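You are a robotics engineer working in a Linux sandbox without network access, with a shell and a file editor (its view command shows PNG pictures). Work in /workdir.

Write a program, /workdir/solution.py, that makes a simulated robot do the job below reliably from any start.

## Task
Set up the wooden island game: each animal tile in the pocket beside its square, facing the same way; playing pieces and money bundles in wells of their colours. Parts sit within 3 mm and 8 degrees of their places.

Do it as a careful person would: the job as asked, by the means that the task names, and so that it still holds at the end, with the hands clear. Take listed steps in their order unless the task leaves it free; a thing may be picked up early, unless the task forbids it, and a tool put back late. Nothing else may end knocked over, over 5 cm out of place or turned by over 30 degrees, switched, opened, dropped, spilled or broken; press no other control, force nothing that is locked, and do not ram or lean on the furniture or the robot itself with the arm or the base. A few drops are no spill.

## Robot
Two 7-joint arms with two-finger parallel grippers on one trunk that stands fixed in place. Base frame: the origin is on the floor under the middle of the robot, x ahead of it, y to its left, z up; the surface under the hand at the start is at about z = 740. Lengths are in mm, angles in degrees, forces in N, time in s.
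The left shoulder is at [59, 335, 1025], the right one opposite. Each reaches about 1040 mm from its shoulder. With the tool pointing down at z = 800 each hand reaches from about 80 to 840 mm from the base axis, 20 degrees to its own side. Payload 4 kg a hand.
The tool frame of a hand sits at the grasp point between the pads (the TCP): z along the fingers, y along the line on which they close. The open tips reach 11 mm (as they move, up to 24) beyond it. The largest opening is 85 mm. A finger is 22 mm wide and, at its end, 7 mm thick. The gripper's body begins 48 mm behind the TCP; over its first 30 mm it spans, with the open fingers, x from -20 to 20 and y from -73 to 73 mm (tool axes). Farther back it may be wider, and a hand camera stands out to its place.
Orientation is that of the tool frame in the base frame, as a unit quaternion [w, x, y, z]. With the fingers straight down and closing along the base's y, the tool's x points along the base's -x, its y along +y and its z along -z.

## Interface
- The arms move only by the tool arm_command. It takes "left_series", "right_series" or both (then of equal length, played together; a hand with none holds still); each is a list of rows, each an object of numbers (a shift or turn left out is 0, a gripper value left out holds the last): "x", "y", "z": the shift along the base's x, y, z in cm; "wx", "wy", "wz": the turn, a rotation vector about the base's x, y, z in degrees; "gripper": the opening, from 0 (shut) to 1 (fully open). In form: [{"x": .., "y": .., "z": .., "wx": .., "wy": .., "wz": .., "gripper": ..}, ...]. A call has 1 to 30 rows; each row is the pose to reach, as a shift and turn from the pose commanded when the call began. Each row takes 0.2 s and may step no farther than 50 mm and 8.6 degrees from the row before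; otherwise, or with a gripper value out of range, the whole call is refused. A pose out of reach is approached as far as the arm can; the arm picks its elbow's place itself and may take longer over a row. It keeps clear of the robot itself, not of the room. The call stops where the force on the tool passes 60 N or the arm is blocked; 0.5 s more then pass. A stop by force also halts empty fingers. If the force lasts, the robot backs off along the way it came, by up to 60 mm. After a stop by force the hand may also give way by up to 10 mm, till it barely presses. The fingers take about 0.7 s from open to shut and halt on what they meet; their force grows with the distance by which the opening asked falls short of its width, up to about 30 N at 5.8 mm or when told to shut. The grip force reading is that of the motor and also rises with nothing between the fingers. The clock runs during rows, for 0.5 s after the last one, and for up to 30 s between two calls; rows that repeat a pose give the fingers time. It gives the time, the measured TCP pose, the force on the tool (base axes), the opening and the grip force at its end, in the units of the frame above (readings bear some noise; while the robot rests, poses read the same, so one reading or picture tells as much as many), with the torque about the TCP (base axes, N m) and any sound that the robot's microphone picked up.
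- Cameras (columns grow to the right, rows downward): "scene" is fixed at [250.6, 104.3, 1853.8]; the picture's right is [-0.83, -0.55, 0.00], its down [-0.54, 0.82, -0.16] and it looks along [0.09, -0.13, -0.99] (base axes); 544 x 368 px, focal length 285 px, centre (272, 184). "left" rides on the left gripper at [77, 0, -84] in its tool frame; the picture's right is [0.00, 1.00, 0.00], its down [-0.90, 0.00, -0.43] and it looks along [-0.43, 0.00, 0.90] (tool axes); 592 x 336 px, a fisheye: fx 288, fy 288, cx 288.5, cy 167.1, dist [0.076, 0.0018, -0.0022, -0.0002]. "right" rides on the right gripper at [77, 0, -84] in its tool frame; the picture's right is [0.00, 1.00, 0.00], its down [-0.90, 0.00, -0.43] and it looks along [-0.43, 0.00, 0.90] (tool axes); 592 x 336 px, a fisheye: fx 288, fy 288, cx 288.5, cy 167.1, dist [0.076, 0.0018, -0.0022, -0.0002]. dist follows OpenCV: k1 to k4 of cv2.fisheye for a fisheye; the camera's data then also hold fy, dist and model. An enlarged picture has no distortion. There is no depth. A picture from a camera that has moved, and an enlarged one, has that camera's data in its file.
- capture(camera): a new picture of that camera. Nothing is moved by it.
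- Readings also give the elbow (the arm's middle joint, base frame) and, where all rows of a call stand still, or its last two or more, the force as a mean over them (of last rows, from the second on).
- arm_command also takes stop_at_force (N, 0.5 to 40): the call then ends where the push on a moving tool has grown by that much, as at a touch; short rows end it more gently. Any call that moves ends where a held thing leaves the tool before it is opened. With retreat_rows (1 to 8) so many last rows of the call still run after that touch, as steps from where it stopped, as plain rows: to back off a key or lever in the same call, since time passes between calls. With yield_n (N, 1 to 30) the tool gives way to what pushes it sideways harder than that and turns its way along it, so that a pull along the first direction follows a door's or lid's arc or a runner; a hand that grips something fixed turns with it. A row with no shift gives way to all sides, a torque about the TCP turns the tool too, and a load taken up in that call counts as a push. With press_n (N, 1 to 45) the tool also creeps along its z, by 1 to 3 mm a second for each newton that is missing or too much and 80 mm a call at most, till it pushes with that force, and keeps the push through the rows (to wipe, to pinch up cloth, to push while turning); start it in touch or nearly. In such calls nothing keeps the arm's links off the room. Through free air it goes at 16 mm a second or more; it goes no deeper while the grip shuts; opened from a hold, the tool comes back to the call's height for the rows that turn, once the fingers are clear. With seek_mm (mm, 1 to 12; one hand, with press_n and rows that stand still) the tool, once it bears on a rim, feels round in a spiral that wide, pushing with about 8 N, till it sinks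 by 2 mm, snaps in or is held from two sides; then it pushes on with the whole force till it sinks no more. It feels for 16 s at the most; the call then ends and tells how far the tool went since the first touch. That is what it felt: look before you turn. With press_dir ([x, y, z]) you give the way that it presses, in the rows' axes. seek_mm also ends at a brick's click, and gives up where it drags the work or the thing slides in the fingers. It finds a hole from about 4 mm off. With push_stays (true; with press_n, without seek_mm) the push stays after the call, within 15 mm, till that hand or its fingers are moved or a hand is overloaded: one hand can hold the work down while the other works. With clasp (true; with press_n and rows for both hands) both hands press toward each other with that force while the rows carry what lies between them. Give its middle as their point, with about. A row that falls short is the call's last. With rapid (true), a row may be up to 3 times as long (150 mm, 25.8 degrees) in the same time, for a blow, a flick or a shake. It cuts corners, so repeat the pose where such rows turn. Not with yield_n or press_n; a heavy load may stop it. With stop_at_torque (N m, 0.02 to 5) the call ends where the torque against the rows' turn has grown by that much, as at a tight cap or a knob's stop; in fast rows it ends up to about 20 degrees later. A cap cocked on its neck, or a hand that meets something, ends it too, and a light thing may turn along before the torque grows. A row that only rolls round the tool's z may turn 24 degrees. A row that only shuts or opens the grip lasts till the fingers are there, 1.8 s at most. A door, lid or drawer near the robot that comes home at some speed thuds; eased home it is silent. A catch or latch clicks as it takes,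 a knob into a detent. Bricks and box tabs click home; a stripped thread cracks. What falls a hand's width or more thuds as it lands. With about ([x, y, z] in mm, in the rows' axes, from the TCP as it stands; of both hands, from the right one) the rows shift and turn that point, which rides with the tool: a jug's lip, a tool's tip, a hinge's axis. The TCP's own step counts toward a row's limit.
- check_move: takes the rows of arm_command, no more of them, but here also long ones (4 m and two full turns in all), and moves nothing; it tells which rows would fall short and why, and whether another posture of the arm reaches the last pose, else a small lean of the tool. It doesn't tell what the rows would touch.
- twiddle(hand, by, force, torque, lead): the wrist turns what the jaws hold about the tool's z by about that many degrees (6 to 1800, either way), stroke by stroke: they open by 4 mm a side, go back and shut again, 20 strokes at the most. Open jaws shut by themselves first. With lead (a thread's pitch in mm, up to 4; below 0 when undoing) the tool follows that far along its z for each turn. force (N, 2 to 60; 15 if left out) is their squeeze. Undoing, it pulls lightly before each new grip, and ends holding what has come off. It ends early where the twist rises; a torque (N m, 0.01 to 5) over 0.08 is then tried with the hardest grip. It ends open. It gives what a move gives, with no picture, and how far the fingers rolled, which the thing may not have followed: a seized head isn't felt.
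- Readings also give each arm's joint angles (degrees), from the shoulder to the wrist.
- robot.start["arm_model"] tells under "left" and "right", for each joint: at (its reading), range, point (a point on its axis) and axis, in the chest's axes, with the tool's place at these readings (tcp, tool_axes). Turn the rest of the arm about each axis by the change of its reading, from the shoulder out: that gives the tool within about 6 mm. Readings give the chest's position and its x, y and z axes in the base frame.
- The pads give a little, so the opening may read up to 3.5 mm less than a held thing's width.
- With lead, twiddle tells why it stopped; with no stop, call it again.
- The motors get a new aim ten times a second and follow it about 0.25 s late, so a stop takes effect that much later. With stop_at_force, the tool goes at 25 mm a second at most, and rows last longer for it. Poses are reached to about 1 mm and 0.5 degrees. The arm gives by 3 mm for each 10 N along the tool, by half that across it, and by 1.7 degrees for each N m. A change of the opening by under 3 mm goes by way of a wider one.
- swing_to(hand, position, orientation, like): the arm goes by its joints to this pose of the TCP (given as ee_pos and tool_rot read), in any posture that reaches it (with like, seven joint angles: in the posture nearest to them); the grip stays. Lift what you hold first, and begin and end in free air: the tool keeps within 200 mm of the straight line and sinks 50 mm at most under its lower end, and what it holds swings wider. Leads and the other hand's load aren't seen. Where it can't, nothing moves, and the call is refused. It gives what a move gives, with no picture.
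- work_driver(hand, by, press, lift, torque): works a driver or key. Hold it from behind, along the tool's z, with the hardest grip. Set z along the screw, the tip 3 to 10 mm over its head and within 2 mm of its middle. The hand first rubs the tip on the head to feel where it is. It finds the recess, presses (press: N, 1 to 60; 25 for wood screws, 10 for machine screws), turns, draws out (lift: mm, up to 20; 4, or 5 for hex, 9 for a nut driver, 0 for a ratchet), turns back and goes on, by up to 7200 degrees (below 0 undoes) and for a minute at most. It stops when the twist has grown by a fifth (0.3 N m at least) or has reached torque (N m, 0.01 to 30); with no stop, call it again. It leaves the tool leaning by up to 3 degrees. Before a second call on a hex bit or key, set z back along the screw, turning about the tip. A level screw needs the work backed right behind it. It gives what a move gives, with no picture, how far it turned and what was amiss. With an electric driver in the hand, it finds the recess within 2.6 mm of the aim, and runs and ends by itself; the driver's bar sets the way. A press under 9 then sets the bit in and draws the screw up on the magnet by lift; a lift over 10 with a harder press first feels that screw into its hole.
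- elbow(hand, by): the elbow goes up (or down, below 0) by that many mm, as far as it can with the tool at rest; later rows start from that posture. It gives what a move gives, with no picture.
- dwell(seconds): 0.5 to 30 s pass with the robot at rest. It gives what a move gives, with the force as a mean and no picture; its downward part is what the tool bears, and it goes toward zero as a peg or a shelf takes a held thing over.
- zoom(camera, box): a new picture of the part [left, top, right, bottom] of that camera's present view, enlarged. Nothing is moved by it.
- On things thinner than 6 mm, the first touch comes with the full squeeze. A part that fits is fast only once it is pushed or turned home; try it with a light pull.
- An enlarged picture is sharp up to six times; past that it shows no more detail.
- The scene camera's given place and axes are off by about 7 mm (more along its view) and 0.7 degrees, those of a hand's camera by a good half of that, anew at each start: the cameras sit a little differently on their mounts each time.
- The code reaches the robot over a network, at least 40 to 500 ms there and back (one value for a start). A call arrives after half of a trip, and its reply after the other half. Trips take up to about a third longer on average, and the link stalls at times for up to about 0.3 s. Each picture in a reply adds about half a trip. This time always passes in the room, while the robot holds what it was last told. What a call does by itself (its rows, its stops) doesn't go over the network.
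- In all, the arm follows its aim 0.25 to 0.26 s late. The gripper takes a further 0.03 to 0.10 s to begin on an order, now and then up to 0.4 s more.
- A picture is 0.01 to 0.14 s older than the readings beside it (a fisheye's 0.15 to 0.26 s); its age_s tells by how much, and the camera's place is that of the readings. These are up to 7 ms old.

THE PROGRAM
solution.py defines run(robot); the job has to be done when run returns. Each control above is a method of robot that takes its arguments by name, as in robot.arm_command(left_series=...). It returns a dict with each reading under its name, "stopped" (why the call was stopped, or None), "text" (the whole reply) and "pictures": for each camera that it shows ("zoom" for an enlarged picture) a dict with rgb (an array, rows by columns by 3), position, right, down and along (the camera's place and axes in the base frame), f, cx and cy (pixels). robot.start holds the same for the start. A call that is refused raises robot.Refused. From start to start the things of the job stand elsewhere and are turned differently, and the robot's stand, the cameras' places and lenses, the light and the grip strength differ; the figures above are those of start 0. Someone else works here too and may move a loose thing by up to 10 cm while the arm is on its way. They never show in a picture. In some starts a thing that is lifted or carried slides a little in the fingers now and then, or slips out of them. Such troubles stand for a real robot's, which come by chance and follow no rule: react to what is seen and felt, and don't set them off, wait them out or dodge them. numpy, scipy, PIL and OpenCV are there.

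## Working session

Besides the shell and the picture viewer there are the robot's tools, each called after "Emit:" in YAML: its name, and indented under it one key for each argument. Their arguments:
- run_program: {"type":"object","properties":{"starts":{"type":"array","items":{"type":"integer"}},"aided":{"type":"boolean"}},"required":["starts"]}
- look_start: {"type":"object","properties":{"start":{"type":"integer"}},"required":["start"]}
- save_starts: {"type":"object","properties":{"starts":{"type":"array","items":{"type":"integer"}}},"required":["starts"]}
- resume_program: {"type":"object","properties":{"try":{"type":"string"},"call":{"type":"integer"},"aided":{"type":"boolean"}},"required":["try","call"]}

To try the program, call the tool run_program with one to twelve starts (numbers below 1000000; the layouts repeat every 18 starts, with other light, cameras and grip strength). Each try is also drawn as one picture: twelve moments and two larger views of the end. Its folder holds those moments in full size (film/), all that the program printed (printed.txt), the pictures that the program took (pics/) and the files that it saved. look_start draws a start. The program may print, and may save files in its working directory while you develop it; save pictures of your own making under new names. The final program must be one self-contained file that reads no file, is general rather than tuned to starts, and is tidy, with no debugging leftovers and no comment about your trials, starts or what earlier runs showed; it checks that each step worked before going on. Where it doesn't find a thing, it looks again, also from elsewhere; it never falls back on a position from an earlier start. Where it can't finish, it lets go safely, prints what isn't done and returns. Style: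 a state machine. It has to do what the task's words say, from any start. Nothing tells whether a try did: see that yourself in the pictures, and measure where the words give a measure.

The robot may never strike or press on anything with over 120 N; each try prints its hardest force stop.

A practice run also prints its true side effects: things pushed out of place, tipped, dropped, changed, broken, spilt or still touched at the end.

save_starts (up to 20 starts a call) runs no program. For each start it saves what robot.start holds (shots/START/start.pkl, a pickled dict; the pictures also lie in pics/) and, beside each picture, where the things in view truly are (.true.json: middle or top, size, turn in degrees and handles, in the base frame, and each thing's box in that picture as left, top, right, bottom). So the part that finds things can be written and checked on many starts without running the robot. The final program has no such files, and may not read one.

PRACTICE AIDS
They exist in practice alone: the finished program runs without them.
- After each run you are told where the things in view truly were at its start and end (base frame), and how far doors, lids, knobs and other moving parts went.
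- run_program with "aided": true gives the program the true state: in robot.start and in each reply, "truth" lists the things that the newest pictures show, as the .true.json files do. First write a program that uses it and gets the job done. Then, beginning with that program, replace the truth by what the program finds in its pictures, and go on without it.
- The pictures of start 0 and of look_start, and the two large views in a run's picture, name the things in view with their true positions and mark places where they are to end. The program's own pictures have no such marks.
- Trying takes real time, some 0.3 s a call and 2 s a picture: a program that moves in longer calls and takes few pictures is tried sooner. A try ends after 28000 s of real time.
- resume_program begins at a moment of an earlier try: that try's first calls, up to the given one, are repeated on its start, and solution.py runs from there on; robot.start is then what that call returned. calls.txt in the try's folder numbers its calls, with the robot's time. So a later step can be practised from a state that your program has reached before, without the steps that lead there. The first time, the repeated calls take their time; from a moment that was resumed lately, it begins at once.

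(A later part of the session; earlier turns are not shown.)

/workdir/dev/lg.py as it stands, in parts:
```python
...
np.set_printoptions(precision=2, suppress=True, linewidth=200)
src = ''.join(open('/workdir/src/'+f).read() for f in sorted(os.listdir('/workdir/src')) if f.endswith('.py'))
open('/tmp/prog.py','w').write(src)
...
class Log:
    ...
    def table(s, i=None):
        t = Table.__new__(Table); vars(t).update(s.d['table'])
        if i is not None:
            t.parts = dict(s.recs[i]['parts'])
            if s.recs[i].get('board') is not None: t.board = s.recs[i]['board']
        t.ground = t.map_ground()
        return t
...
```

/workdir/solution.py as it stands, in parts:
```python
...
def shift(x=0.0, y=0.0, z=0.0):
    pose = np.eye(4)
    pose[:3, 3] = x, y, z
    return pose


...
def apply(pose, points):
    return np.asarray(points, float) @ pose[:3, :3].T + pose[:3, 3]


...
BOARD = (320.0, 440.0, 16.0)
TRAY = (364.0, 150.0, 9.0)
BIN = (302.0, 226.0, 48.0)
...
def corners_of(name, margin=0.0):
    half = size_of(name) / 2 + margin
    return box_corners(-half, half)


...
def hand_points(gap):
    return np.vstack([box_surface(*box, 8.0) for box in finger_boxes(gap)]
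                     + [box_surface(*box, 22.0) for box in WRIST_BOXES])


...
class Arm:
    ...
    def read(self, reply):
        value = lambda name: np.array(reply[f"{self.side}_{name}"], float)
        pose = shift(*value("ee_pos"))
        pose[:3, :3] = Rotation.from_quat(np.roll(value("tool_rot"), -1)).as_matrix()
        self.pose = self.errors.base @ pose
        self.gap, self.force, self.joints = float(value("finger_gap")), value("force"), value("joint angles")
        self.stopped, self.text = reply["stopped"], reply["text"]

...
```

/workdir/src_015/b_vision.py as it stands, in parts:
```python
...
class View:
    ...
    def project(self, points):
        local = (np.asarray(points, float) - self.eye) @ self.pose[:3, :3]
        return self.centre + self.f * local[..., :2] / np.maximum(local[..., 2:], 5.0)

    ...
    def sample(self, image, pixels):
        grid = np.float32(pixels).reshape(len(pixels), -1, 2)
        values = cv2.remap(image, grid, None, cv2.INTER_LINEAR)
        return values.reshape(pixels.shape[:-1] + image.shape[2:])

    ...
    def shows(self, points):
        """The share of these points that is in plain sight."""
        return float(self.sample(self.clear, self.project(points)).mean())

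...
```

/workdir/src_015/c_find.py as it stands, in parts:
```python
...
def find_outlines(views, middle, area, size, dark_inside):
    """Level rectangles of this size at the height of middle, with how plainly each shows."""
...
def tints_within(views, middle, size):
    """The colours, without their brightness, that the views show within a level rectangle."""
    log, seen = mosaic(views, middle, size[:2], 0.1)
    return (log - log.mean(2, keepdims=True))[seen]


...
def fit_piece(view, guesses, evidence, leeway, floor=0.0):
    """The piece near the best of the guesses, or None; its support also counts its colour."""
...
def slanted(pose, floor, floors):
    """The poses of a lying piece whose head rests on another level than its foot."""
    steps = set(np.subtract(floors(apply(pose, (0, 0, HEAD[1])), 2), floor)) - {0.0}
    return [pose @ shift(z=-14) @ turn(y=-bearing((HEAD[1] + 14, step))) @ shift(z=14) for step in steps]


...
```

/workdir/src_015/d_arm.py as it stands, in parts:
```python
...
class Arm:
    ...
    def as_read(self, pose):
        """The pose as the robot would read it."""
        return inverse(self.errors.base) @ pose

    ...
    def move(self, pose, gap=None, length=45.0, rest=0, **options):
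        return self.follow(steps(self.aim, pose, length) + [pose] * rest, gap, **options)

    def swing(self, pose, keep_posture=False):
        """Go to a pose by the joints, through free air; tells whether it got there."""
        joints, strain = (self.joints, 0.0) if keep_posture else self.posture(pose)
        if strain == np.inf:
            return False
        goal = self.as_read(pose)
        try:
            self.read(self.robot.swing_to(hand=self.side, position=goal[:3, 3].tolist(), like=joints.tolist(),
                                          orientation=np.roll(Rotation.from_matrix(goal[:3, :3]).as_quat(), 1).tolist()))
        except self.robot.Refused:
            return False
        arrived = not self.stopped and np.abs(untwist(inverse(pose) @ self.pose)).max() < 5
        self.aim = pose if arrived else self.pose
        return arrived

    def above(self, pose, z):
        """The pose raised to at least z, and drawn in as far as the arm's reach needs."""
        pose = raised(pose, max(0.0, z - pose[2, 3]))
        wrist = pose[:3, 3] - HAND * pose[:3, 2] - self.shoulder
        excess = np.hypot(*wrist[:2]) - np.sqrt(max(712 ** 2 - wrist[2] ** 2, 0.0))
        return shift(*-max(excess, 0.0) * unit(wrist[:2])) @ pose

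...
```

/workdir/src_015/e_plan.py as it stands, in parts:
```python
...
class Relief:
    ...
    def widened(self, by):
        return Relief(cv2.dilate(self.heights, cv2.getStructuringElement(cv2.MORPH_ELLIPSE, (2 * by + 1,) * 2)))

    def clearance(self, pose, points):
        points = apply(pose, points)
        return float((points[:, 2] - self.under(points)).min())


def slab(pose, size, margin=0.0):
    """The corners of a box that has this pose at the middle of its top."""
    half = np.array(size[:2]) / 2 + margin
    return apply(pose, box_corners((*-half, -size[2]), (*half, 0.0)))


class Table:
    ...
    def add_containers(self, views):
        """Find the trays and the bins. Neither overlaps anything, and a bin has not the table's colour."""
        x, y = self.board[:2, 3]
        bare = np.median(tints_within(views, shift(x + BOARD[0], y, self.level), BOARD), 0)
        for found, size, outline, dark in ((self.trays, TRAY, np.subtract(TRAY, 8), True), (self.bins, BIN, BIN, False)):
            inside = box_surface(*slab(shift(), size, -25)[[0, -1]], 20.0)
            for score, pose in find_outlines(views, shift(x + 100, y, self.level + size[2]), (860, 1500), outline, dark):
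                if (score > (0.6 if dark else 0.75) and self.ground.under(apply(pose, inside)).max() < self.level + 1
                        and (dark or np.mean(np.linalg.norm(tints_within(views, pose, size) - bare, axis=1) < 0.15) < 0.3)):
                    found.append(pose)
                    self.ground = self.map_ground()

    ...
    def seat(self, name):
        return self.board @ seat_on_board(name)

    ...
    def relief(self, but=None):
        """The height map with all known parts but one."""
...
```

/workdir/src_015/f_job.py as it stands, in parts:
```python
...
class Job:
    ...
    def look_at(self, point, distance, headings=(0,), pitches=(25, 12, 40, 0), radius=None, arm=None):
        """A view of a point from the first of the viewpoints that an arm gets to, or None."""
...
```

View /workdir/pics/s1.png

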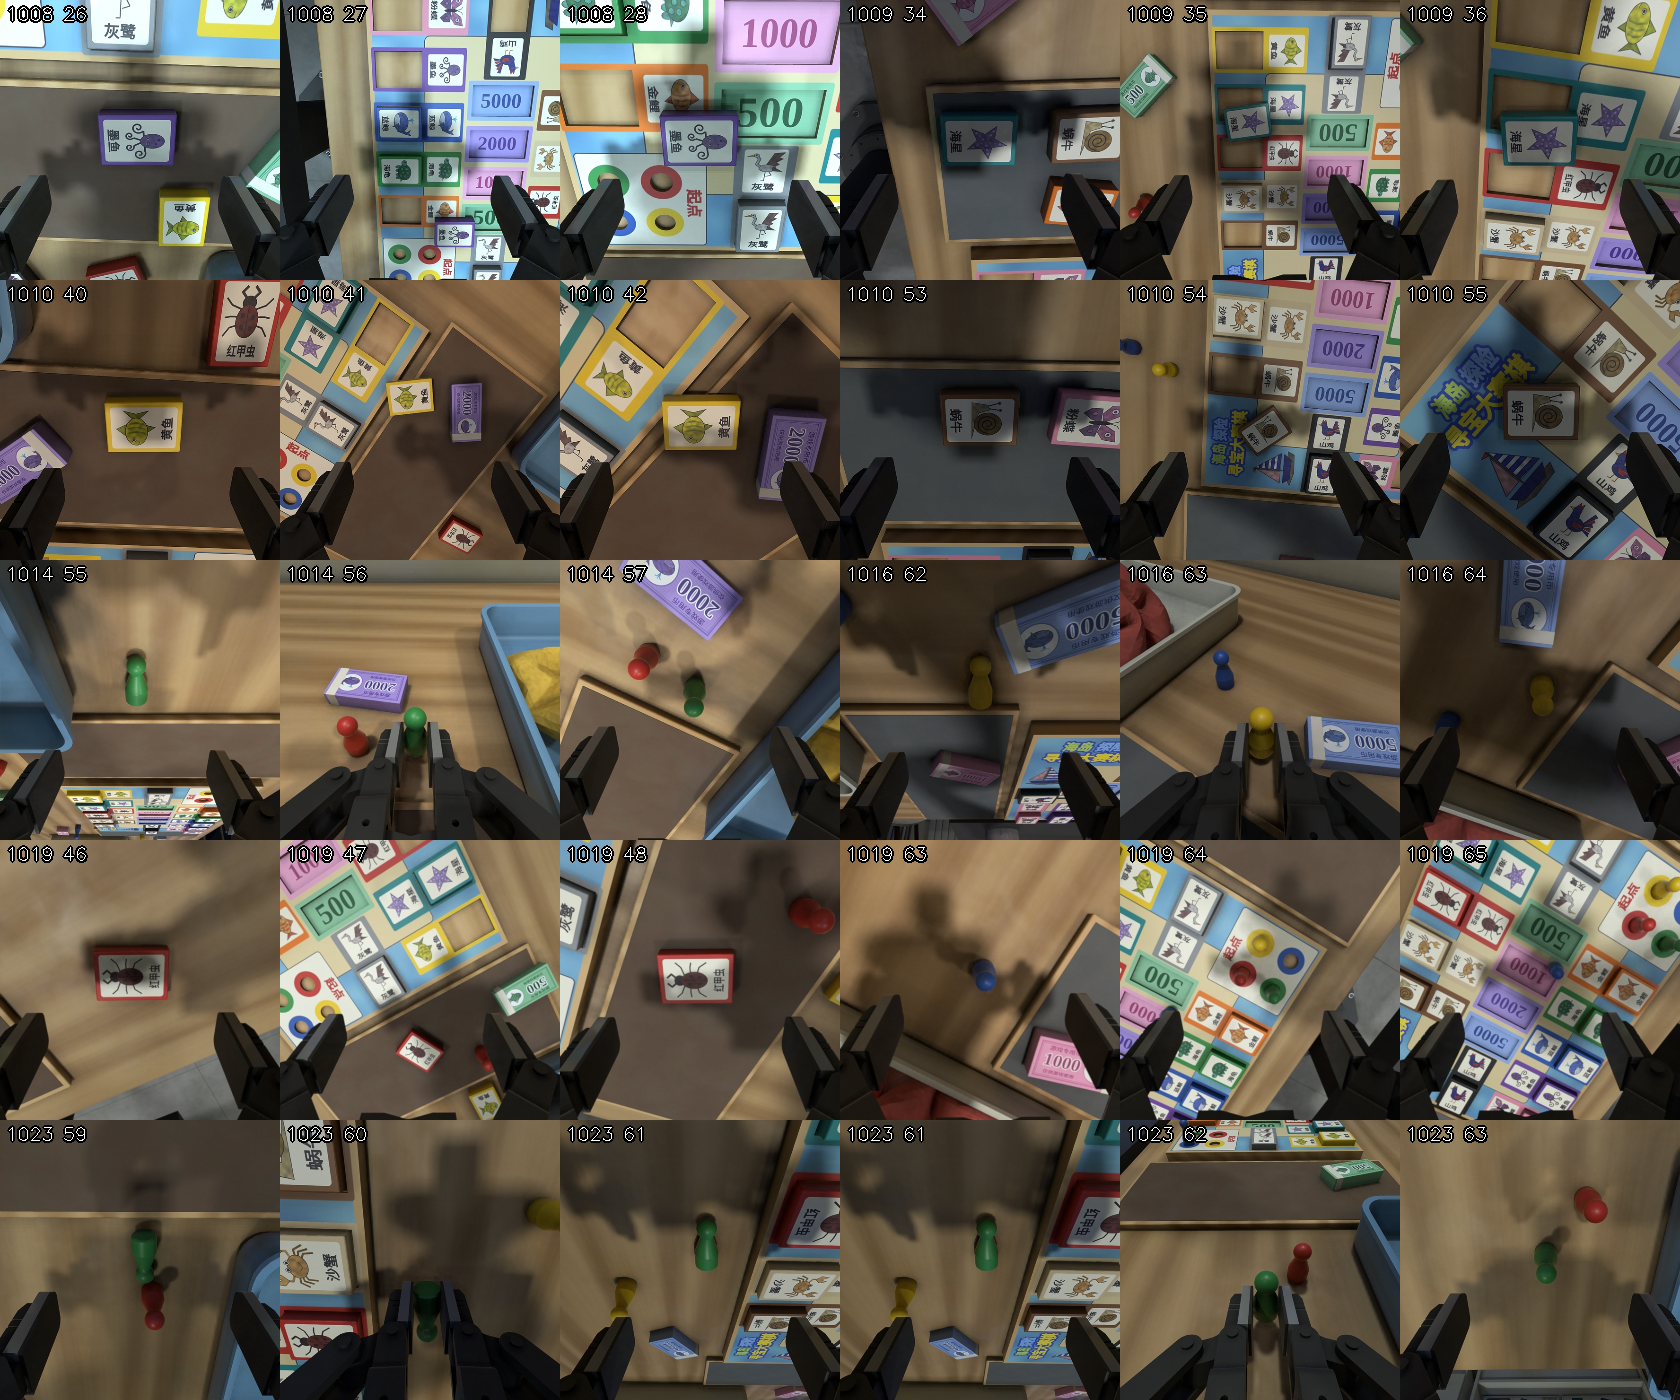

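```bash
cd /workdir; cmp solution.py sol_016.py && echo same; python3 - <<'E'
import ast,collections
s=open('solution.py').read(); t=ast.parse(s)
st=collections.Counter(); ld=collections.Counter()
for n in ast.walk(t):
    if isinstance(n,ast.Name): (st if isinstance(n.ctx,ast.Store) else ld)[n.id]+=1
    elif isinstance(n,ast.Attribute): (st if isinstance(n.ctx,ast.Store) else ld)[n.attr]+=1
    elif isinstance(n,(ast.FunctionDef,ast.ClassDef)): st[n.name]+=1
    elif isinstance(n,ast.alias): st[(n.asname or n.name)]+=1
print('never read:',[k for k in st if not ld[k]])
for f in ast.walk(t):
    if isinstance(f,ast.FunctionDef):
        used={n.id for n in ast.walk(f) if isinstance(n,ast.Name) and isinstance(n.ctx,ast.Load)}
        un=[a.arg for a in f.args.args if a.arg not in used]+[n.id for n in ast.walk(f) if isinstance(n,ast.Name) and isinstance(n.ctx,ast.Store) and n.id not in used and n.id!='_']
        if un: print(f.name,un)
print('longest lines',sorted(map(len,s.splitlines()))[-12:])
E
grep -n "\.text\|\.force\|print(" solution.py; cat src/b_vision.py
```

```text
same
never read: ['__init__', '__add__', '__getitem__', '_', 'force', 'text']
sample ['self']
longest lines [121, 121, 121, 122, 122, 123, 124, 124, 128, 129, 129, 130]
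1003:        self.gap, self.force, self.joints = float(value("finger_gap")), value("force"), value("joint angles")
1004:        self.stopped, self.text = reply["stopped"], reply["text"]
1564:                print("Stopped:", trouble)
1568:                print(f"Not done: the {name} was not seen in its place.")
# ---------------------------------------------------------------------------------- pictures

@dataclass
class Errors:
    """How an arm is off in the base frame, how its camera is off on its mount, and the colour cast."""
    base: np.ndarray
    mount: np.ndarray
    white: np.ndarray


class View:
    """An undistorted picture of a hand's camera, with the poses of the camera and the tool."""

    def __init__(self, picture, given_tool, gap, errors):
        axes = np.column_stack([picture["right"], picture["down"], picture["along"]])
        self.given = shift(*picture["position"])
        self.given[:3, :3] = Rotation.from_matrix(axes).as_matrix()
        self.raw, self.given_tool, self.gap = picture["rgb"], given_tool, gap
        self.f = float(picture["f"])
        self.centre = np.array([picture["cx"], picture["cy"]], float) - 0.5
        self.correct(errors)

    def correct(self, errors):
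        """Allow for the errors of the arm and its camera, and mask the fingers."""
        self.pose, self.tool = errors.base @ self.given @ errors.mount, errors.base @ self.given_tool
        self.rgb = cv2.GaussianBlur(np.float32(self.raw / errors.white), (0, 0), 0.6)
        self.log = np.log(self.rgb + 6.0)
        self.clear = np.zeros(self.rgb.shape[:2], np.float32)
        self.clear[2:-2, 2:-2] = 1.0
        for low, high in finger_boxes(self.gap):
            self.paint(self.clear, apply(self.tool, box_corners(np.subtract(low, 0.7), np.add(high, 0.7))), 0)

    @property
    def eye(self):
        return self.pose[:3, 3]

    def project(self, points):
        local = (np.asarray(points, float) - self.eye) @ self.pose[:3, :3]
        return self.centre + self.f * local[..., :2] / np.maximum(local[..., 2:], 5.0)

    def on_plane(self, pixels, z):
        """Where the rays through these pixels meet the level z."""
        flat = (np.asarray(pixels, float) - self.centre) / self.f
        rays = flat @ self.pose[:3, :2].T + self.pose[:3, 2]
        return self.eye + rays * (z - self.eye[2]) / np.minimum(rays[..., 2:], -1e-3)

    def aim_on(self, z):
        """The point of the level z that lies in the middle of the picture."""
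        return self.on_plane(np.array(self.clear.shape[::-1]) / 2, z)

    def scale_at(self, point):
        """Pixels per mm."""
        return self.f / max(float((point - self.eye) @ self.pose[:3, 2]), 5.0)

    def sample(self, image, pixels):
        grid = np.float32(pixels).reshape(len(pixels), -1, 2)
        values = cv2.remap(image, grid, None, cv2.INTER_LINEAR)
        return values.reshape(pixels.shape[:-1] + image.shape[2:])

    def paint(self, image, points, value):
        """Fill the outline of these points in space."""
        hull = cv2.convexHull(np.int32(np.round(self.project(points).clip(-4e3, 4e3) * 16)))
        cv2.fillConvexPoly(image, hull, value, shift=4)

    def without(self, solids):
        """This view with the outlines of some solids masked."""
        rest = copy.copy(self)
        rest.clear = self.clear.copy()
        for points in solids:
            self.paint(rest.clear, points, 0)
        return rest

    def shows(self, points):
        """The share of these points that is in plain sight."""
        return float(self.sample(self.clear, self.project(points)).mean())

    def patch(self, pose, size, shape, image=None):
        """The rectangle of this size about the pose, seen square on; rows run along its x."""
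        x, y = np.meshgrid(*[((np.arange(n) + 0.5) / n - 0.5) * side for n, side in zip(shape, size)],
                           indexing="ij")
        pixels = self.project(apply(pose, np.stack([x, y, 0 * x], -1)))
        image = self.log if image is None else image
        shrink = self.scale_at(pose[:3, 3]) * size[0] / shape[0]
        if shrink > 1.3:
            image = cv2.GaussianBlur(image, (0, 0), 0.4 * shrink)
        return self.sample(image, pixels)

    def around(self, pose, radius):
        """The picture's part around a pose, shrunk to about a pixel a mm, for fast patches."""
        zoom = min(1.0, 1.0 / self.scale_at(pose[:3, 3]))
        side = int(2 * radius * self.scale_at(pose[:3, 3]) * zoom) + 2
        part = copy.copy(self)
        part.f, part.centre = self.f * zoom, (self.centre - self.project(pose[:3, 3])) * zoom + side / 2
        warp = np.c_[np.eye(2) * zoom, part.centre - self.centre * zoom]
        part.log = cv2.warpAffine(cv2.GaussianBlur(self.log, (0, 0), 0.4 / zoom), warp, (side, side),
                                  borderMode=cv2.BORDER_REPLICATE)
        return part

    def painted(self, name):
        """The mask of the pixels that have this part's colour."""
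        return has_paint(self.rgb, name) & (self.clear > 0)


def saturation(rgb):
    return cv2.cvtColor(np.float32(rgb), cv2.COLOR_RGB2HSV)[..., 1]


def has_paint(rgb, name, slack=0.0):
    hue, tolerance, least, most = PAINT[name]
    hsv = cv2.cvtColor(np.float32(rgb), cv2.COLOR_RGB2HSV)
    return ((np.abs(wrap(hsv[..., 0] - hue)) < tolerance * (1 + slack)) & (hsv[..., 2] > 14)
            & (hsv[..., 1] > least * (1 - slack)) & (hsv[..., 1] <= most * (1 + slack)))


# ---------------------------------------------------------------------------------- edge models

@dataclass
class Edges:
    """Points on edges, with the way along them and out of them; sign 1 is lighter inside."""
    points: np.ndarray
    along: np.ndarray
    out: np.ndarray
    sign: np.ndarray

    def __add__(self, other):
        return Edges(*[np.concatenate(pair) for pair in zip(vars(self).values(), vars(other).values())])

    def __getitem__(self, keep):
        return Edges(*[values[keep] for values in vars(self).values()])

    def moved(self, pose):
        rotation = pose[:3, :3].T
        return Edges(apply(pose, self.points), self.along @ rotation, self.out @ rotation, self.sign)


def flat_edges(points, out, sign):
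    lift = lambda flat: np.c_[flat, np.zeros(len(flat))]
    return Edges(lift(points), np.cross(UP, lift(out)), lift(out), np.full(len(points), sign))


def rectangle(size, sign=0, step=2.0, corner=2.5):
    points, out = [], []
    for axis, side in itertools.product((0, 1), (-1, 1)):
        half = size[1 - axis] / 2 - corner
        for position in np.linspace(-half, half, int(2 * half / step) + 2):
            points.append(np.roll([side * size[axis] / 2, position], axis))
            out.append(np.roll([side, 0.0], axis))
    return flat_edges(np.array(points), np.array(out), sign)


def circle(radius, sign=0, count=32):
    return flat_edges(radius * ring(count), ring(count), sign)


def board_edges():
    parts = [rectangle(PANEL, 1, 4.0, 5.0).moved(shift(*PANEL_AT))]
    for name in PLACES:
        place = place_on_board(name)
        if kind_of(name) == "tile":
            parts.append(rectangle(SQUARE_LABEL, 1, 3.0).moved(square_on_board(name)))
            parts.append(rectangle(FRAME, 0, 4.0).moved(place @ shift(x=POCKET_TO_FRAME)))
        elif kind_of(name) == "piece":
            parts.append(circle(RING, -1, 48).moved(place))
        else:
            parts.append(rectangle(MONEY_FRAME, 0, 4.0).moved(place))
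    return sum(parts[1:], parts[0])


def bundle_edges():
    length, width, height = SIZE["bundle"]
    band = rectangle((BAND[1] - BAND[0], width), 1, 1.5, 1.5).moved(shift(x=np.mean(BAND)))
    band = band[(band.out[:, 0] > 0.5) | ((band.out[:, 0] < -0.5) & (np.abs(band.points[:, 1]) > 9.5))]
    medallion = circle(MEDALLION[1], 1, 48).moved(shift(x=MEDALLION[0]))
    medallion = medallion[medallion.points[:, 0] < BAND[0] - 1.5]
    return (rectangle((length, width), 0, 2.5, 1.5) + band + medallion).moved(shift(z=height / 2))


BOARD_EDGES = board_edges()
FACE_EDGES = {"tile": rectangle(TILE_LABEL, 1, 1.5).moved(shift(z=SIZE["tile"][2] / 2)),
              "bundle": bundle_edges()}


def piece_solids(pose, eye):
    """Points whose two outlines are those of a piece's body and of its head."""
    disc = lambda radius, z: np.c_[radius * ring(24), np.full(24, z)]
    body = np.vstack([disc(FOOT[0], -SIZE["piece"][2] / 2), disc(*FOOT), disc(*NECK)])
    middle = apply(pose, [0, 0, HEAD[1]])
    sight = unit(eye - middle)
    side = unit(np.cross(sight, [0.6, 0.8, 0.0]))
    return apply(pose, body), middle + HEAD[0] * ring(24) @ np.array([side, np.cross(sight, side)])


def piece_edges(view, pose, floor=0.0):
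    """A piece's outline above the floor as this view sees it, in the piece's frame."""
    eye = apply(inverse(pose), view.eye)
    sight = unit(eye - [0, 0, HEAD[1]])
    side = unit(np.cross(sight, [0.6, 0.8, 0.0]))
    out = ring(48) @ np.array([side, np.cross(sight, side)])
    lean = HEAD[0] / np.linalg.norm(eye - [0, 0, HEAD[1]])
    points = [0, 0, HEAD[1]] + HEAD[0] * (out * np.sqrt(1 - lean ** 2) + sight * lean)
    edges = Edges(points, np.cross(sight, out), out, np.zeros(48))
    bottom = (FOOT[0], -SIZE["piece"][2] / 2)
    for radius, z in (bottom, FOOT):
        edges = edges + circle(radius, 0, 60).moved(shift(z=z))
    for (r0, z0), (r1, z1) in ((bottom, FOOT), (FOOT, NECK)):
        slope = (r0 - r1) / (z1 - z0)
        cosine = (r0 - slope * (eye[2] - z0)) / np.hypot(eye[0], eye[1])
        for way in (-1, 1) if abs(cosine) < 1 else ():
            angle = np.arctan2(eye[1], eye[0]) + way * np.arccos(cosine)
            radial = np.array([np.cos(angle), np.sin(angle), 0.0])
            start, end = r0 * radial + z0 * UP, r1 * radial + z1 * UP
            points = np.linspace(start, end, 14)[1:-1]
            edges = edges + Edges(points, np.tile(unit(end - start), (12, 1)),
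                                  np.tile(radial, (12, 1)), np.zeros(12))
    pixels = view.project(apply(pose, edges.points))
    keep = apply(pose, edges.points)[:, 2] > floor
    for solid in piece_solids(pose, view.eye):
        hull = cv2.convexHull(np.float32(view.project(solid)))
        keep &= [cv2.pointPolygonTest(hull, pixel.tolist(), True) < 0.08 * view.scale_at(pose[:3, 3])
                 for pixel in pixels]
    return edges[keep]


@dataclass
class Fit:
    """A fitted pose. Support is the share of the model's visible edges that the picture bears out,
    and firmness is that share in the direction where it is least."""
    pose: np.ndarray
    support: float = 0.0
    seen: float = 0.0
    firmness: float = 0.0
    matches: tuple = ()


def find_edges(view, pose, edges, reach):
    """For each model point, the strongest edge within reach (pixels) across it."""
    edges = edges.moved(pose)
    pixels = view.project(edges.points)
    along = unit(view.project(edges.points + 0.1 * edges.along) - pixels)
    across = along[:, ::-1] * [1, -1]
    across *= np.sign(np.sum(across * (view.project(edges.points + 0.1 * edges.out) - pixels), 1))[:, None]
    steps = np.arange(-np.ceil(reach) - 1, np.ceil(reach) + 1.1, 0.5)
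    line = pixels[:, None] + steps[:, None] * across[:, None]
    colours = sum(view.sample(view.rgb, line + k * along[:, None]) for k in (-1, 0, 1)) / 3
    change = (colours[:, :-2] - colours[:, 2:]) / (colours.mean(1, keepdims=True) + 12.0)
    signed = change * edges.sign[:, None, None]
    strength = np.where(edges.sign[:, None] == 0, np.linalg.norm(change, axis=2),
                        signed.max(2) + signed.mean(2))
    steps = steps[1:-1]
    inner = strength[:, 1:-1]
    peaks = np.where((inner >= strength[:, :-2]) & (inner > strength[:, 2:]), inner, 0.0)
    best = np.argmax(np.minimum(peaks, 0.2 + 0.3 * peaks) * np.exp(-0.7 * (steps[1:-1] / reach) ** 2), 1) + 1
    rows = np.arange(len(best))
    before, peak, after = (strength[rows, best + k] for k in (-1, 0, 1))
    offset = steps[best] + 0.25 * (before - after) / np.minimum(before - 2 * peak + after, -1e-6)
    visible = view.sample(view.clear, line).min(1) > 0.99
    found = visible & (peaks[rows, best - 1] > 0.035)
    return np.sum(across * pixels, 1) + np.where(found, offset, 0.0), across, found, visible


def fit_edges(view, pose, model, leeway, reaches, tolerance=0.25):
    """Refine a pose on the picture's edges. Leeway: how far it may go along and about its axes."""
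    stiffness = 1.0 / np.maximum(np.array(leeway, float), 1e-3) ** 2
    gone = np.zeros(6)
    for reach_mm in reaches:
        edges = model(view, pose) if callable(model) else model
        reach = max(1.5, reach_mm * view.scale_at(pose[:3, 3]))
        if len(edges.points) < 12:
            return Fit(pose)
        target, across, found, visible = find_edges(view, pose, edges, reach)
        if found.sum() < 12:
            return Fit(pose)
        measure = lambda at: np.sum(across * view.project(apply(at, edges.points)), 1)
        for width in (reach, 0.5 * reach, 0.3 * reach, 0.2 * reach):
            now = measure(pose)
            slopes = np.column_stack([(measure(pose @ twist(step)) - now) / 0.01 for step in 0.01 * np.eye(6)])
            weight = found / (1 + ((target - now) / max(width, 0.4)) ** 2) ** 2
            step = np.linalg.solve(slopes.T * weight @ slopes + np.diag(stiffness),
                                   slopes.T * weight @ (target - now) - stiffness * gone)
            pose, gone = pose @ twist(step), gone + step
    good = found & (np.abs(target - measure(pose)) < max(0.6, tolerance * view.scale_at(pose[:3, 3])))
    shares = np.linalg.solve(across[visible].T @ across[visible] + np.eye(2), across[good].T @ across[good])
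    return Fit(pose, good.sum() / visible.sum(), visible.mean(), np.linalg.eigvals(shares).real.min(),
               (edges.points[good], across[good], target[good]))


def search_pose(view, guesses, edges, spread, colour=None, count=3000):
    """Try random poses about the guesses, in narrowing rounds; gives the one that fits best."""
    random = np.random.default_rng(0)
    edges = edges[::max(1, len(edges.points) // 70)]
    poses, spread = np.array(guesses), np.array(spread, float)
    for gap in (2.6, 2.0, 1.4, 0.9, 0.6):
        twists = random.normal(size=(count, 6)) * spread
        twists[:len(poses)] = 0.0
        steps = np.tile(np.eye(4), (count, 1, 1))
        steps[:, :3, :3] = Rotation.from_rotvec(twists[:, 3:], degrees=True).as_matrix()
        steps[:, :3, 3] = twists[:, :3]
        poses = poses[np.arange(count) % len(poses)] @ steps
        gap = max(gap, 1.0 / view.scale_at(poses[0, :3, 3]))
        inner, outer = (view.project((edges.points + way * gap * edges.out) @ poses[:, :3, :3].transpose(0, 2, 1)
                                     + poses[:, None, :3, 3]) for way in (-1, 1))
        change = view.sample(view.log, inner) - view.sample(view.log, outer)
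        plain = np.minimum(np.linalg.norm(change, axis=2) / 0.3, 1.0)
        if colour is not None:
            plain *= view.sample(colour, inner)
        signed = change * edges.sign[:, None]
        score = np.where(edges.sign == 0, plain, np.clip((signed.max(2) + signed.mean(2)) / 0.4, -0.5, 1.0))
        clear = view.sample(view.clear, inner) * view.sample(view.clear, outer)
        poses = poses[np.argsort(-np.mean(score * clear + 0.3 * (1 - clear), 1))[:count // 100]]
        spread *= 0.55
    return poses[0]


# ---------------------------------------------------------------------------------- the board

def draw_board(scale):
    """The board's print, roughly; rows run along its x."""
    image = np.full((int(BOARD[0] * scale), int(BOARD[1] * scale), 3), WOOD, np.uint8)

    def fill(pose, outline, colour):
        points = apply(pose, np.c_[outline, np.zeros(len(outline))])[:, :2] + np.array(BOARD[:2]) / 2
        cv2.fillConvexPoly(image, np.int32((points[:, ::-1] * scale - 0.5) * 16), colour, cv2.LINE_AA, 4)

    oblong = lambda size: np.array([[1, 1], [1, -1], [-1, -1], [-1, 1]]) * size[:2] / 2
    fill(shift(), oblong((310, 430)), SEA)
    fill(shift(), oblong((190, 306)), SAND)
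    fill(shift(*PANEL_AT), oblong(PANEL), WHITE)
    for name, (*_, colour) in PLACES.items():
        place = place_on_board(name)
        if kind_of(name) == "tile":
            fill(place @ shift(x=POCKET_TO_FRAME), oblong(FRAME), colour)
            fill(place, oblong(SIZE["tile"]), WOOD)
            fill(square_on_board(name), oblong(SQUARE_LABEL), WHITE)
            fill(square_on_board(name), 11 * ring(12), colour)
        elif kind_of(name) == "piece":
            fill(place, RING * ring(24), colour)
            fill(place, FOOT[0] * ring(24), WOOD)
        else:
            fill(place, oblong(MONEY_FRAME), colour)
    return image


def detail(log, sigma):
    """A picture without its shading."""
    return log - cv2.GaussianBlur(log, (0, 0), sigma)


def mosaic(views, middle, size, scale):
    """The views blended on the level of this pose, and the mask of what they cover."""
    shape = np.int32(np.array(size) * scale)
    total, weights = 0.0, 1e-6
    for view in views:
        weight = view.patch(middle, size, shape, cv2.distanceTransform(np.uint8(view.clear), cv2.DIST_L2, 3))
        total = total + view.patch(middle, size, shape) * weight[..., None] ** 2
        weights = weights + weight[..., None] ** 2
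    return np.float32(total / weights), weights[..., 0] > 9


def spot_board(views, middle, size, yaws):
    """The best match of the board's print within an area, and how good it is."""
    scale = 0.25
    log, seen = mosaic(views, middle, size, scale)
    shape = np.array(seen.shape)
    area = detail(log, 4) * cv2.erode(np.uint8(seen), np.ones((9, 9)))[..., None]
    drawing = detail(np.log(cv2.resize(draw_board(1.0), None, fx=scale, fy=scale,
                                       interpolation=cv2.INTER_AREA) + np.float32(6)), 4)
    side = int(np.hypot(*drawing.shape[:2]))
    best = (0.0, middle)
    for yaw in yaws:
        warp = cv2.getRotationMatrix2D((np.array(drawing.shape[1::-1]) - 1) / 2, yaw, 1)
        warp[:, 2] += (side - np.array(drawing.shape[1::-1])) / 2
        scores = cv2.matchTemplate(area, cv2.warpAffine(drawing, warp, (side, side)), cv2.TM_CCORR_NORMED)
        _, score, _, (column, row) = cv2.minMaxLoc(scores)
        if score > best[0]:
            x, y = (np.array([row, column]) + (side - shape) / 2) / scale
            best = (score, middle @ level_pose(x, y, 0.0, yaw))
    return best


def fit_board(view, guess, loose=False):
    """The board's pose near a guess, or None. A loose fit also finds its height and tilt."""
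    edges = BOARD_EDGES[view.sample(view.clear, view.project(apply(guess, BOARD_EDGES.points))) > 0.99]
    if len(edges.points) < 40:
        return None
    pivot = shift(*edges.points.mean(0))
    edges, pose = edges.moved(inverse(pivot)), guess @ pivot
    leeway = (9, 9, 9, 2, 2, 3) if loose else (5, 5, 0.3, 0.03, 0.03, 2)
    best = Fit(pose)
    for spread in [(3, 3, 3, 0.5, 0.5, 1.2)] if loose else [None, (2, 2, 0, 0, 0, 0.5), (5, 5, 0, 0, 0, 1.5)]:
        if best.firmness < 0.88:
            start = search_pose(view, [pose], edges, spread) if spread else pose
            best = max(best, fit_edges(view, start, edges, leeway, (2.2, 1.2, 0.9), 0.6), key=lambda fit: fit.firmness)
    if best.firmness < 0.66:
        return None
    frames = fit_edges(view, best.pose, edges[edges.sign <= 0], np.minimum(leeway, 0.3), (0.8,), 0.6)
    final = frames if frames.support > 0.6 else best
    points, across, target = final.matches
    return replace(best, pose=final.pose @ inverse(pivot), matches=(apply(pivot, points), across, target))


def calibrate(sightings):
    """A camera's true place on its mount, the board's pose and the error in pixels, from views with fits."""
    def errors(values):
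        board, parts = level_pose(*values[:4]), [values[4:] / [5, 5, 5, 0.5, 0.5, 0.5]]
        for view, fit in sightings:
            points, across, target = fit.matches
            view.pose = view.given @ twist(values[4:])
            parts.append(np.sum(across * view.project(apply(board, points)), 1) - target)
        return np.concatenate(parts)

    first = sightings[0][1].pose
    values = least_squares(errors, np.r_[first[:3, 3], bearing(first[:3, 0]), np.zeros(6)], loss="soft_l1").x
    return twist(values[4:]), level_pose(*values[:4]), np.std(errors(values))


def white_of(sightings, board):
    """The camera's colour cast, from the white corners of the board's squares."""
    corners = np.array([[x, y, 0.0] for x in (-18.0, 18.0) for y in (-14.5, 14.5)])
    points = np.vstack([apply(board @ square_on_board(name), corners) for name in names_of("tile")])
    colours = np.vstack([view.sample(view.rgb, view.project(points))[view.sample(view.clear, view.project(points)) > 0.99]
                         for view, _ in sightings])
    colours = colours[np.argsort(colours.max(1))[:max(8, np.sum(colours.max(1) < 250))]]
    return np.median(colours / colours.mean(1, keepdims=True), 0) / [1.03, 1.01, 0.96]


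def read_squares(views, board):
    """Each animal's picture, as the board's squares show it."""
    faces = {}
    label, outline = rectangle(SQUARE_LABEL, 1, 1.5), rectangle(np.add(SQUARE_LABEL, 4), step=6).points
    size = np.multiply(FACE["tile"], SQUARE_LABEL) / TILE_LABEL
    for name in names_of("tile"):
        square = board @ square_on_board(name)
        fits = [(view, fit_edges(view, square, label, (4, 4, 0.05, 0.05, 0.05, 1), (3.0, 1.8, 1.0)))
                for view in views if view.shows(apply(square, outline)) > 0.999]
        seen = [view.patch(fit.pose, size, FACE["tile"]) for view, fit in fits if fit.firmness > 0.7]
        if seen:
            faces[name] = np.median([face - face.mean((0, 1)) for face in seen], 0)
    return faces
```

```bash
cd /workdir; cp -r src src_017; awk 'length>120 {print FILENAME":"FNR": "$0}' src/*.py
```

```text
src/b_vision.py:420:     colours = np.vstack([view.sample(view.rgb, view.project(points))[view.sample(view.clear, view.project(points)) > 0.99]
src/c_find.py:271:             fits += [fit_piece(view, [pose], evidence, leeway) for pose in fits[0] and slanted(fits[0].pose, floor, floors) or ()]
src/d_arm.py:31:                                          @ between(start, end, share + 0.25, spin))[3:]) for share in (0, 0.25, 0.5, 0.75))
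src/d_arm.py:98:             if all(joints is not None for joints in rolls) and np.abs(np.diff([joints[6] for joints in rolls])).max() < 150:
src/d_arm.py:148:                                           orientation=np.roll(Rotation.from_matrix(goal[:3, :3]).as_quat(), 1).tolist()))
src/e_plan.py:55:         for found, size, outline, dark in ((self.trays, TRAY, np.subtract(TRAY, 8), True), (self.bins, BIN, BIN, False)):
src/e_plan.py:57:             for score, pose in find_outlines(views, shift(x + 100, y, self.level + size[2]), (860, 1500), outline, dark):
src/e_plan.py:59:                         and (dark or np.mean(np.linalg.norm(tints_within(views, pose, size) - bare, axis=1) < 0.15) < 0.3)):
src/e_plan.py:333:         rim = [slab(table.board, BOARD)] + [slab(pose, TRAY) for pose in table.trays] + [slab(pose, BIN) for pose in table.bins]
src/e_plan.py:339:             if np.ptp(heights) < 1 and heights[0] < table.level + TRAY[2] + 1 and cv2.pointPolygonTest(outline, spot, True) > 30:
src/f_job.py:231:             hover = move.arm.above(hover, hover[2, 3] + 14 - table.relief().widened(8).clearance(hover, hand_points(85)))
src/f_job.py:402:                 view = name in unseen and self.look_at(table.seat(name)[:3, 3], distance, headings, (0, 12, 25), 0.65 * distance)
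src/f_job.py:404:                     unseen -= {other for other in unseen if view.shows(apply(table.seat(other), corners_of(other))) > 0.99
```

```bash
cd /workdir; cat > /tmp/tidy.py <<'E'
def sub(p,a,b):
    p='/workdir/src/'+p; s=open(p).read(); assert s.count(a)==1,(p,a,s.count(a)); open(p,'w').write(s.replace(a,b))
sub('d_arm.py','''        self.gap, self.force, self.joints = float(value("finger_gap")), value("force"), value("joint angles")
        self.stopped, self.text = reply["stopped"], reply["text"]
''','''        self.gap, self.joints, self.stopped = float(value("finger_gap")), value("joint angles"), reply["stopped"]
''')
sub('b_vision.py','''    colours = np.vstack([view.sample(view.rgb, view.project(points))[view.sample(view.clear, view.project(points)) > 0.99]
                         for view, _ in sightings])
''','''    spots = [(view, view.project(points)) for view, _ in sightings]
    colours = np.vstack([view.sample(view.rgb, pixels)[view.sample(view.clear, pixels) > 0.99]
                         for view, pixels in spots])
''')
sub('c_find.py','''            fits += [fit_piece(view, [pose], evidence, leeway) for pose in fits[0] and slanted(fits[0].pose, floor, floors) or ()]
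''','''            if fits[0]:
                fits += [fit_piece(view, [pose], evidence, leeway) for pose in slanted(fits[0].pose, floor, floors)]
''')
sub('d_arm.py','''share + 0.25, spin))[3:]) for share in (0, 0.25, 0.5, 0.75))''','''share + 0.25, spin))[3:])
                  for share in (0, 0.25, 0.5, 0.75))''')
sub('d_arm.py','''            if all(joints is not None for joints in rolls) and np.abs(np.diff([joints[6] for joints in rolls])).max() < 150:
''','''            if (all(joints is not None for joints in rolls)
                    and np.abs(np.diff([joints[6] for joints in rolls])).max() < 150):
''')
sub('d_arm.py','''        goal = self.as_read(pose)
        try:''','''        goal = self.as_read(pose)
        orientation = np.roll(Rotation.from_matrix(goal[:3, :3]).as_quat(), 1)
        try:''')
sub('d_arm.py','''orientation=np.roll(Rotation.from_matrix(goal[:3, :3]).as_quat(), 1).tolist()))''','''orientation=orientation.tolist()))''')
sub('e_plan.py','''        for found, size, outline, dark in ((self.trays, TRAY, np.subtract(TRAY, 8), True), (self.bins, BIN, BIN, False)):
''','''        for found, size, outline, dark in ((self.trays, TRAY, np.subtract(TRAY, 8), True),
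                                           (self.bins, BIN, BIN, False)):
''')
sub('e_plan.py','''            for score, pose in find_outlines(views, shift(x + 100, y, self.level + size[2]), (860, 1500), outline, dark):
''','''            middle = shift(x + 100, y, self.level + size[2])
            for score, pose in find_outlines(views, middle, (860, 1500), outline, dark):
''')
sub('e_plan.py','''                        and (dark or np.mean(np.linalg.norm(tints_within(views, pose, size) - bare, axis=1) < 0.15) < 0.3)):
''','''                        and (dark or bare_share(pose, size) < 0.3)):
''')
sub('e_plan.py','''self.level), BOARD), 0)
''','''self.level), BOARD), 0)
        bare_share = lambda pose, size: np.mean(np.linalg.norm(tints_within(views, pose, size) - bare, axis=1) < 0.15)
''')
sub('e_plan.py','''        rim = [slab(table.board, BOARD)] + [slab(pose, TRAY) for pose in table.trays] + [slab(pose, BIN) for pose in table.bins]
''','''        rim = ([slab(table.board, BOARD)] + [slab(pose, TRAY) for pose in table.trays]
               + [slab(pose, BIN) for pose in table.bins])
''')
sub('e_plan.py','''            if np.ptp(heights) < 1 and heights[0] < table.level + TRAY[2] + 1 and cv2.pointPolygonTest(outline, spot, True) > 30:
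''','''            if (np.ptp(heights) < 1 and heights[0] < table.level + TRAY[2] + 1
                    and cv2.pointPolygonTest(outline, spot, True) > 30):
''')
sub('f_job.py','''            hover = move.arm.above(hover, hover[2, 3] + 14 - table.relief().widened(8).clearance(hover, hand_points(85)))
''','''            room = table.relief().widened(8).clearance(hover, hand_points(85))
            hover = move.arm.above(hover, hover[2, 3] + 14 - room)
''')
sub('f_job.py','''                view = name in unseen and self.look_at(table.seat(name)[:3, 3], distance, headings, (0, 12, 25), 0.65 * distance)
''','''                view = name in unseen and self.look_at(table.seat(name)[:3, 3], distance, headings, (0, 12, 25),
                                                       0.65 * distance)
''')
sub('f_job.py','''                    unseen -= {other for other in unseen if view.shows(apply(table.seat(other), corners_of(other))) > 0.99
''','''                    unseen -= {other for other in unseen
                               if view.shows(apply(table.seat(other), corners_of(other))) > 0.99
''')
E
python3 /tmp/tidy.py && ./mk.sh && awk 'length>120' solution.py | wc -l; python3 - <<'E'
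import ast,difflib
a,b=(ast.unparse(ast.parse(open(f).read())).splitlines() for f in ('/workdir/sol_016.py','/workdir/solution.py'))
print('\n'.join(l[:210] for l in difflib.unified_diff(a,b,n=0,lineterm='') if not l.startswith('@@')))
E
python3 -c "import solution"
```

```text
0
--- 
+++ 
-    colours = np.vstack([view.sample(view.rgb, view.project(points))[view.sample(view.clear, view.project(points)) > 0.99] for view, _ in sightings])
+    spots = [(view, view.project(points)) for view, _ in sightings]
+    colours = np.vstack([view.sample(view.rgb, pixels)[view.sample(view.clear, pixels) > 0.99] for view, pixels in spots])
-            fits += [fit_piece(view, [pose], evidence, leeway) for pose in fits[0] and slanted(fits[0].pose, floor, floors) or ()]
+            if fits[0]:
+                fits += [fit_piece(view, [pose], evidence, leeway) for pose in slanted(fits[0].pose, floor, floors)]
-        self.gap, self.force, self.joints = (float(value('finger_gap')), value('force'), value('joint angles'))
-        self.stopped, self.text = (reply['stopped'], reply['text'])
+        self.gap, self.joints, self.stopped = (float(value('finger_gap')), value('joint angles'), reply['stopped'])
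+        orientation = np.roll(Rotation.from_matrix(goal[:3, :3]).as_quat(), 1)
-            self.read(self.robot.swing_to(hand=self.side, position=goal[:3, 3].tolist(), like=joints.tolist(), orientation=np.roll(Rotation.from_matrix(goal[:3, :3]).as_quat(), 1).tolist()))
+            self.read(self.robot.swing_to(hand=self.side, position=goal[:3, 3].tolist(), like=joints.tolist(), orientation=orientation.tolist()))
+        bare_share = lambda pose, size: np.mean(np.linalg.norm(tints_within(views, pose, size) - bare, axis=1) < 0.15)
-            for score, pose in find_outlines(views, shift(x + 100, y, self.level + size[2]), (860, 1500), outline, dark):
-                if score > (0.6 if dark else 0.75) and self.ground.under(apply(pose, inside)).max() < self.level + 1 and (dark or np.mean(np.linalg.norm(tints_within(views, pose, size) - bare, axis=1) < 0.15) 
+            middle = shift(x + 100, y, self.level + size[2])
+            for score, pose in find_outlines(views, middle, (860, 1500), outline, dark):
+                if score > (0.6 if dark else 0.75) and self.ground.under(apply(pose, inside)).max() < self.level + 1 and (dark or bare_share(pose, size) < 0.3):
-            hover = move.arm.above(hover, hover[2, 3] + 14 - table.relief().widened(8).clearance(hover, hand_points(85)))
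+            room = table.relief().widened(8).clearance(hover, hand_points(85))
+            hover = move.arm.above(hover, hover[2, 3] + 14 - room)
```

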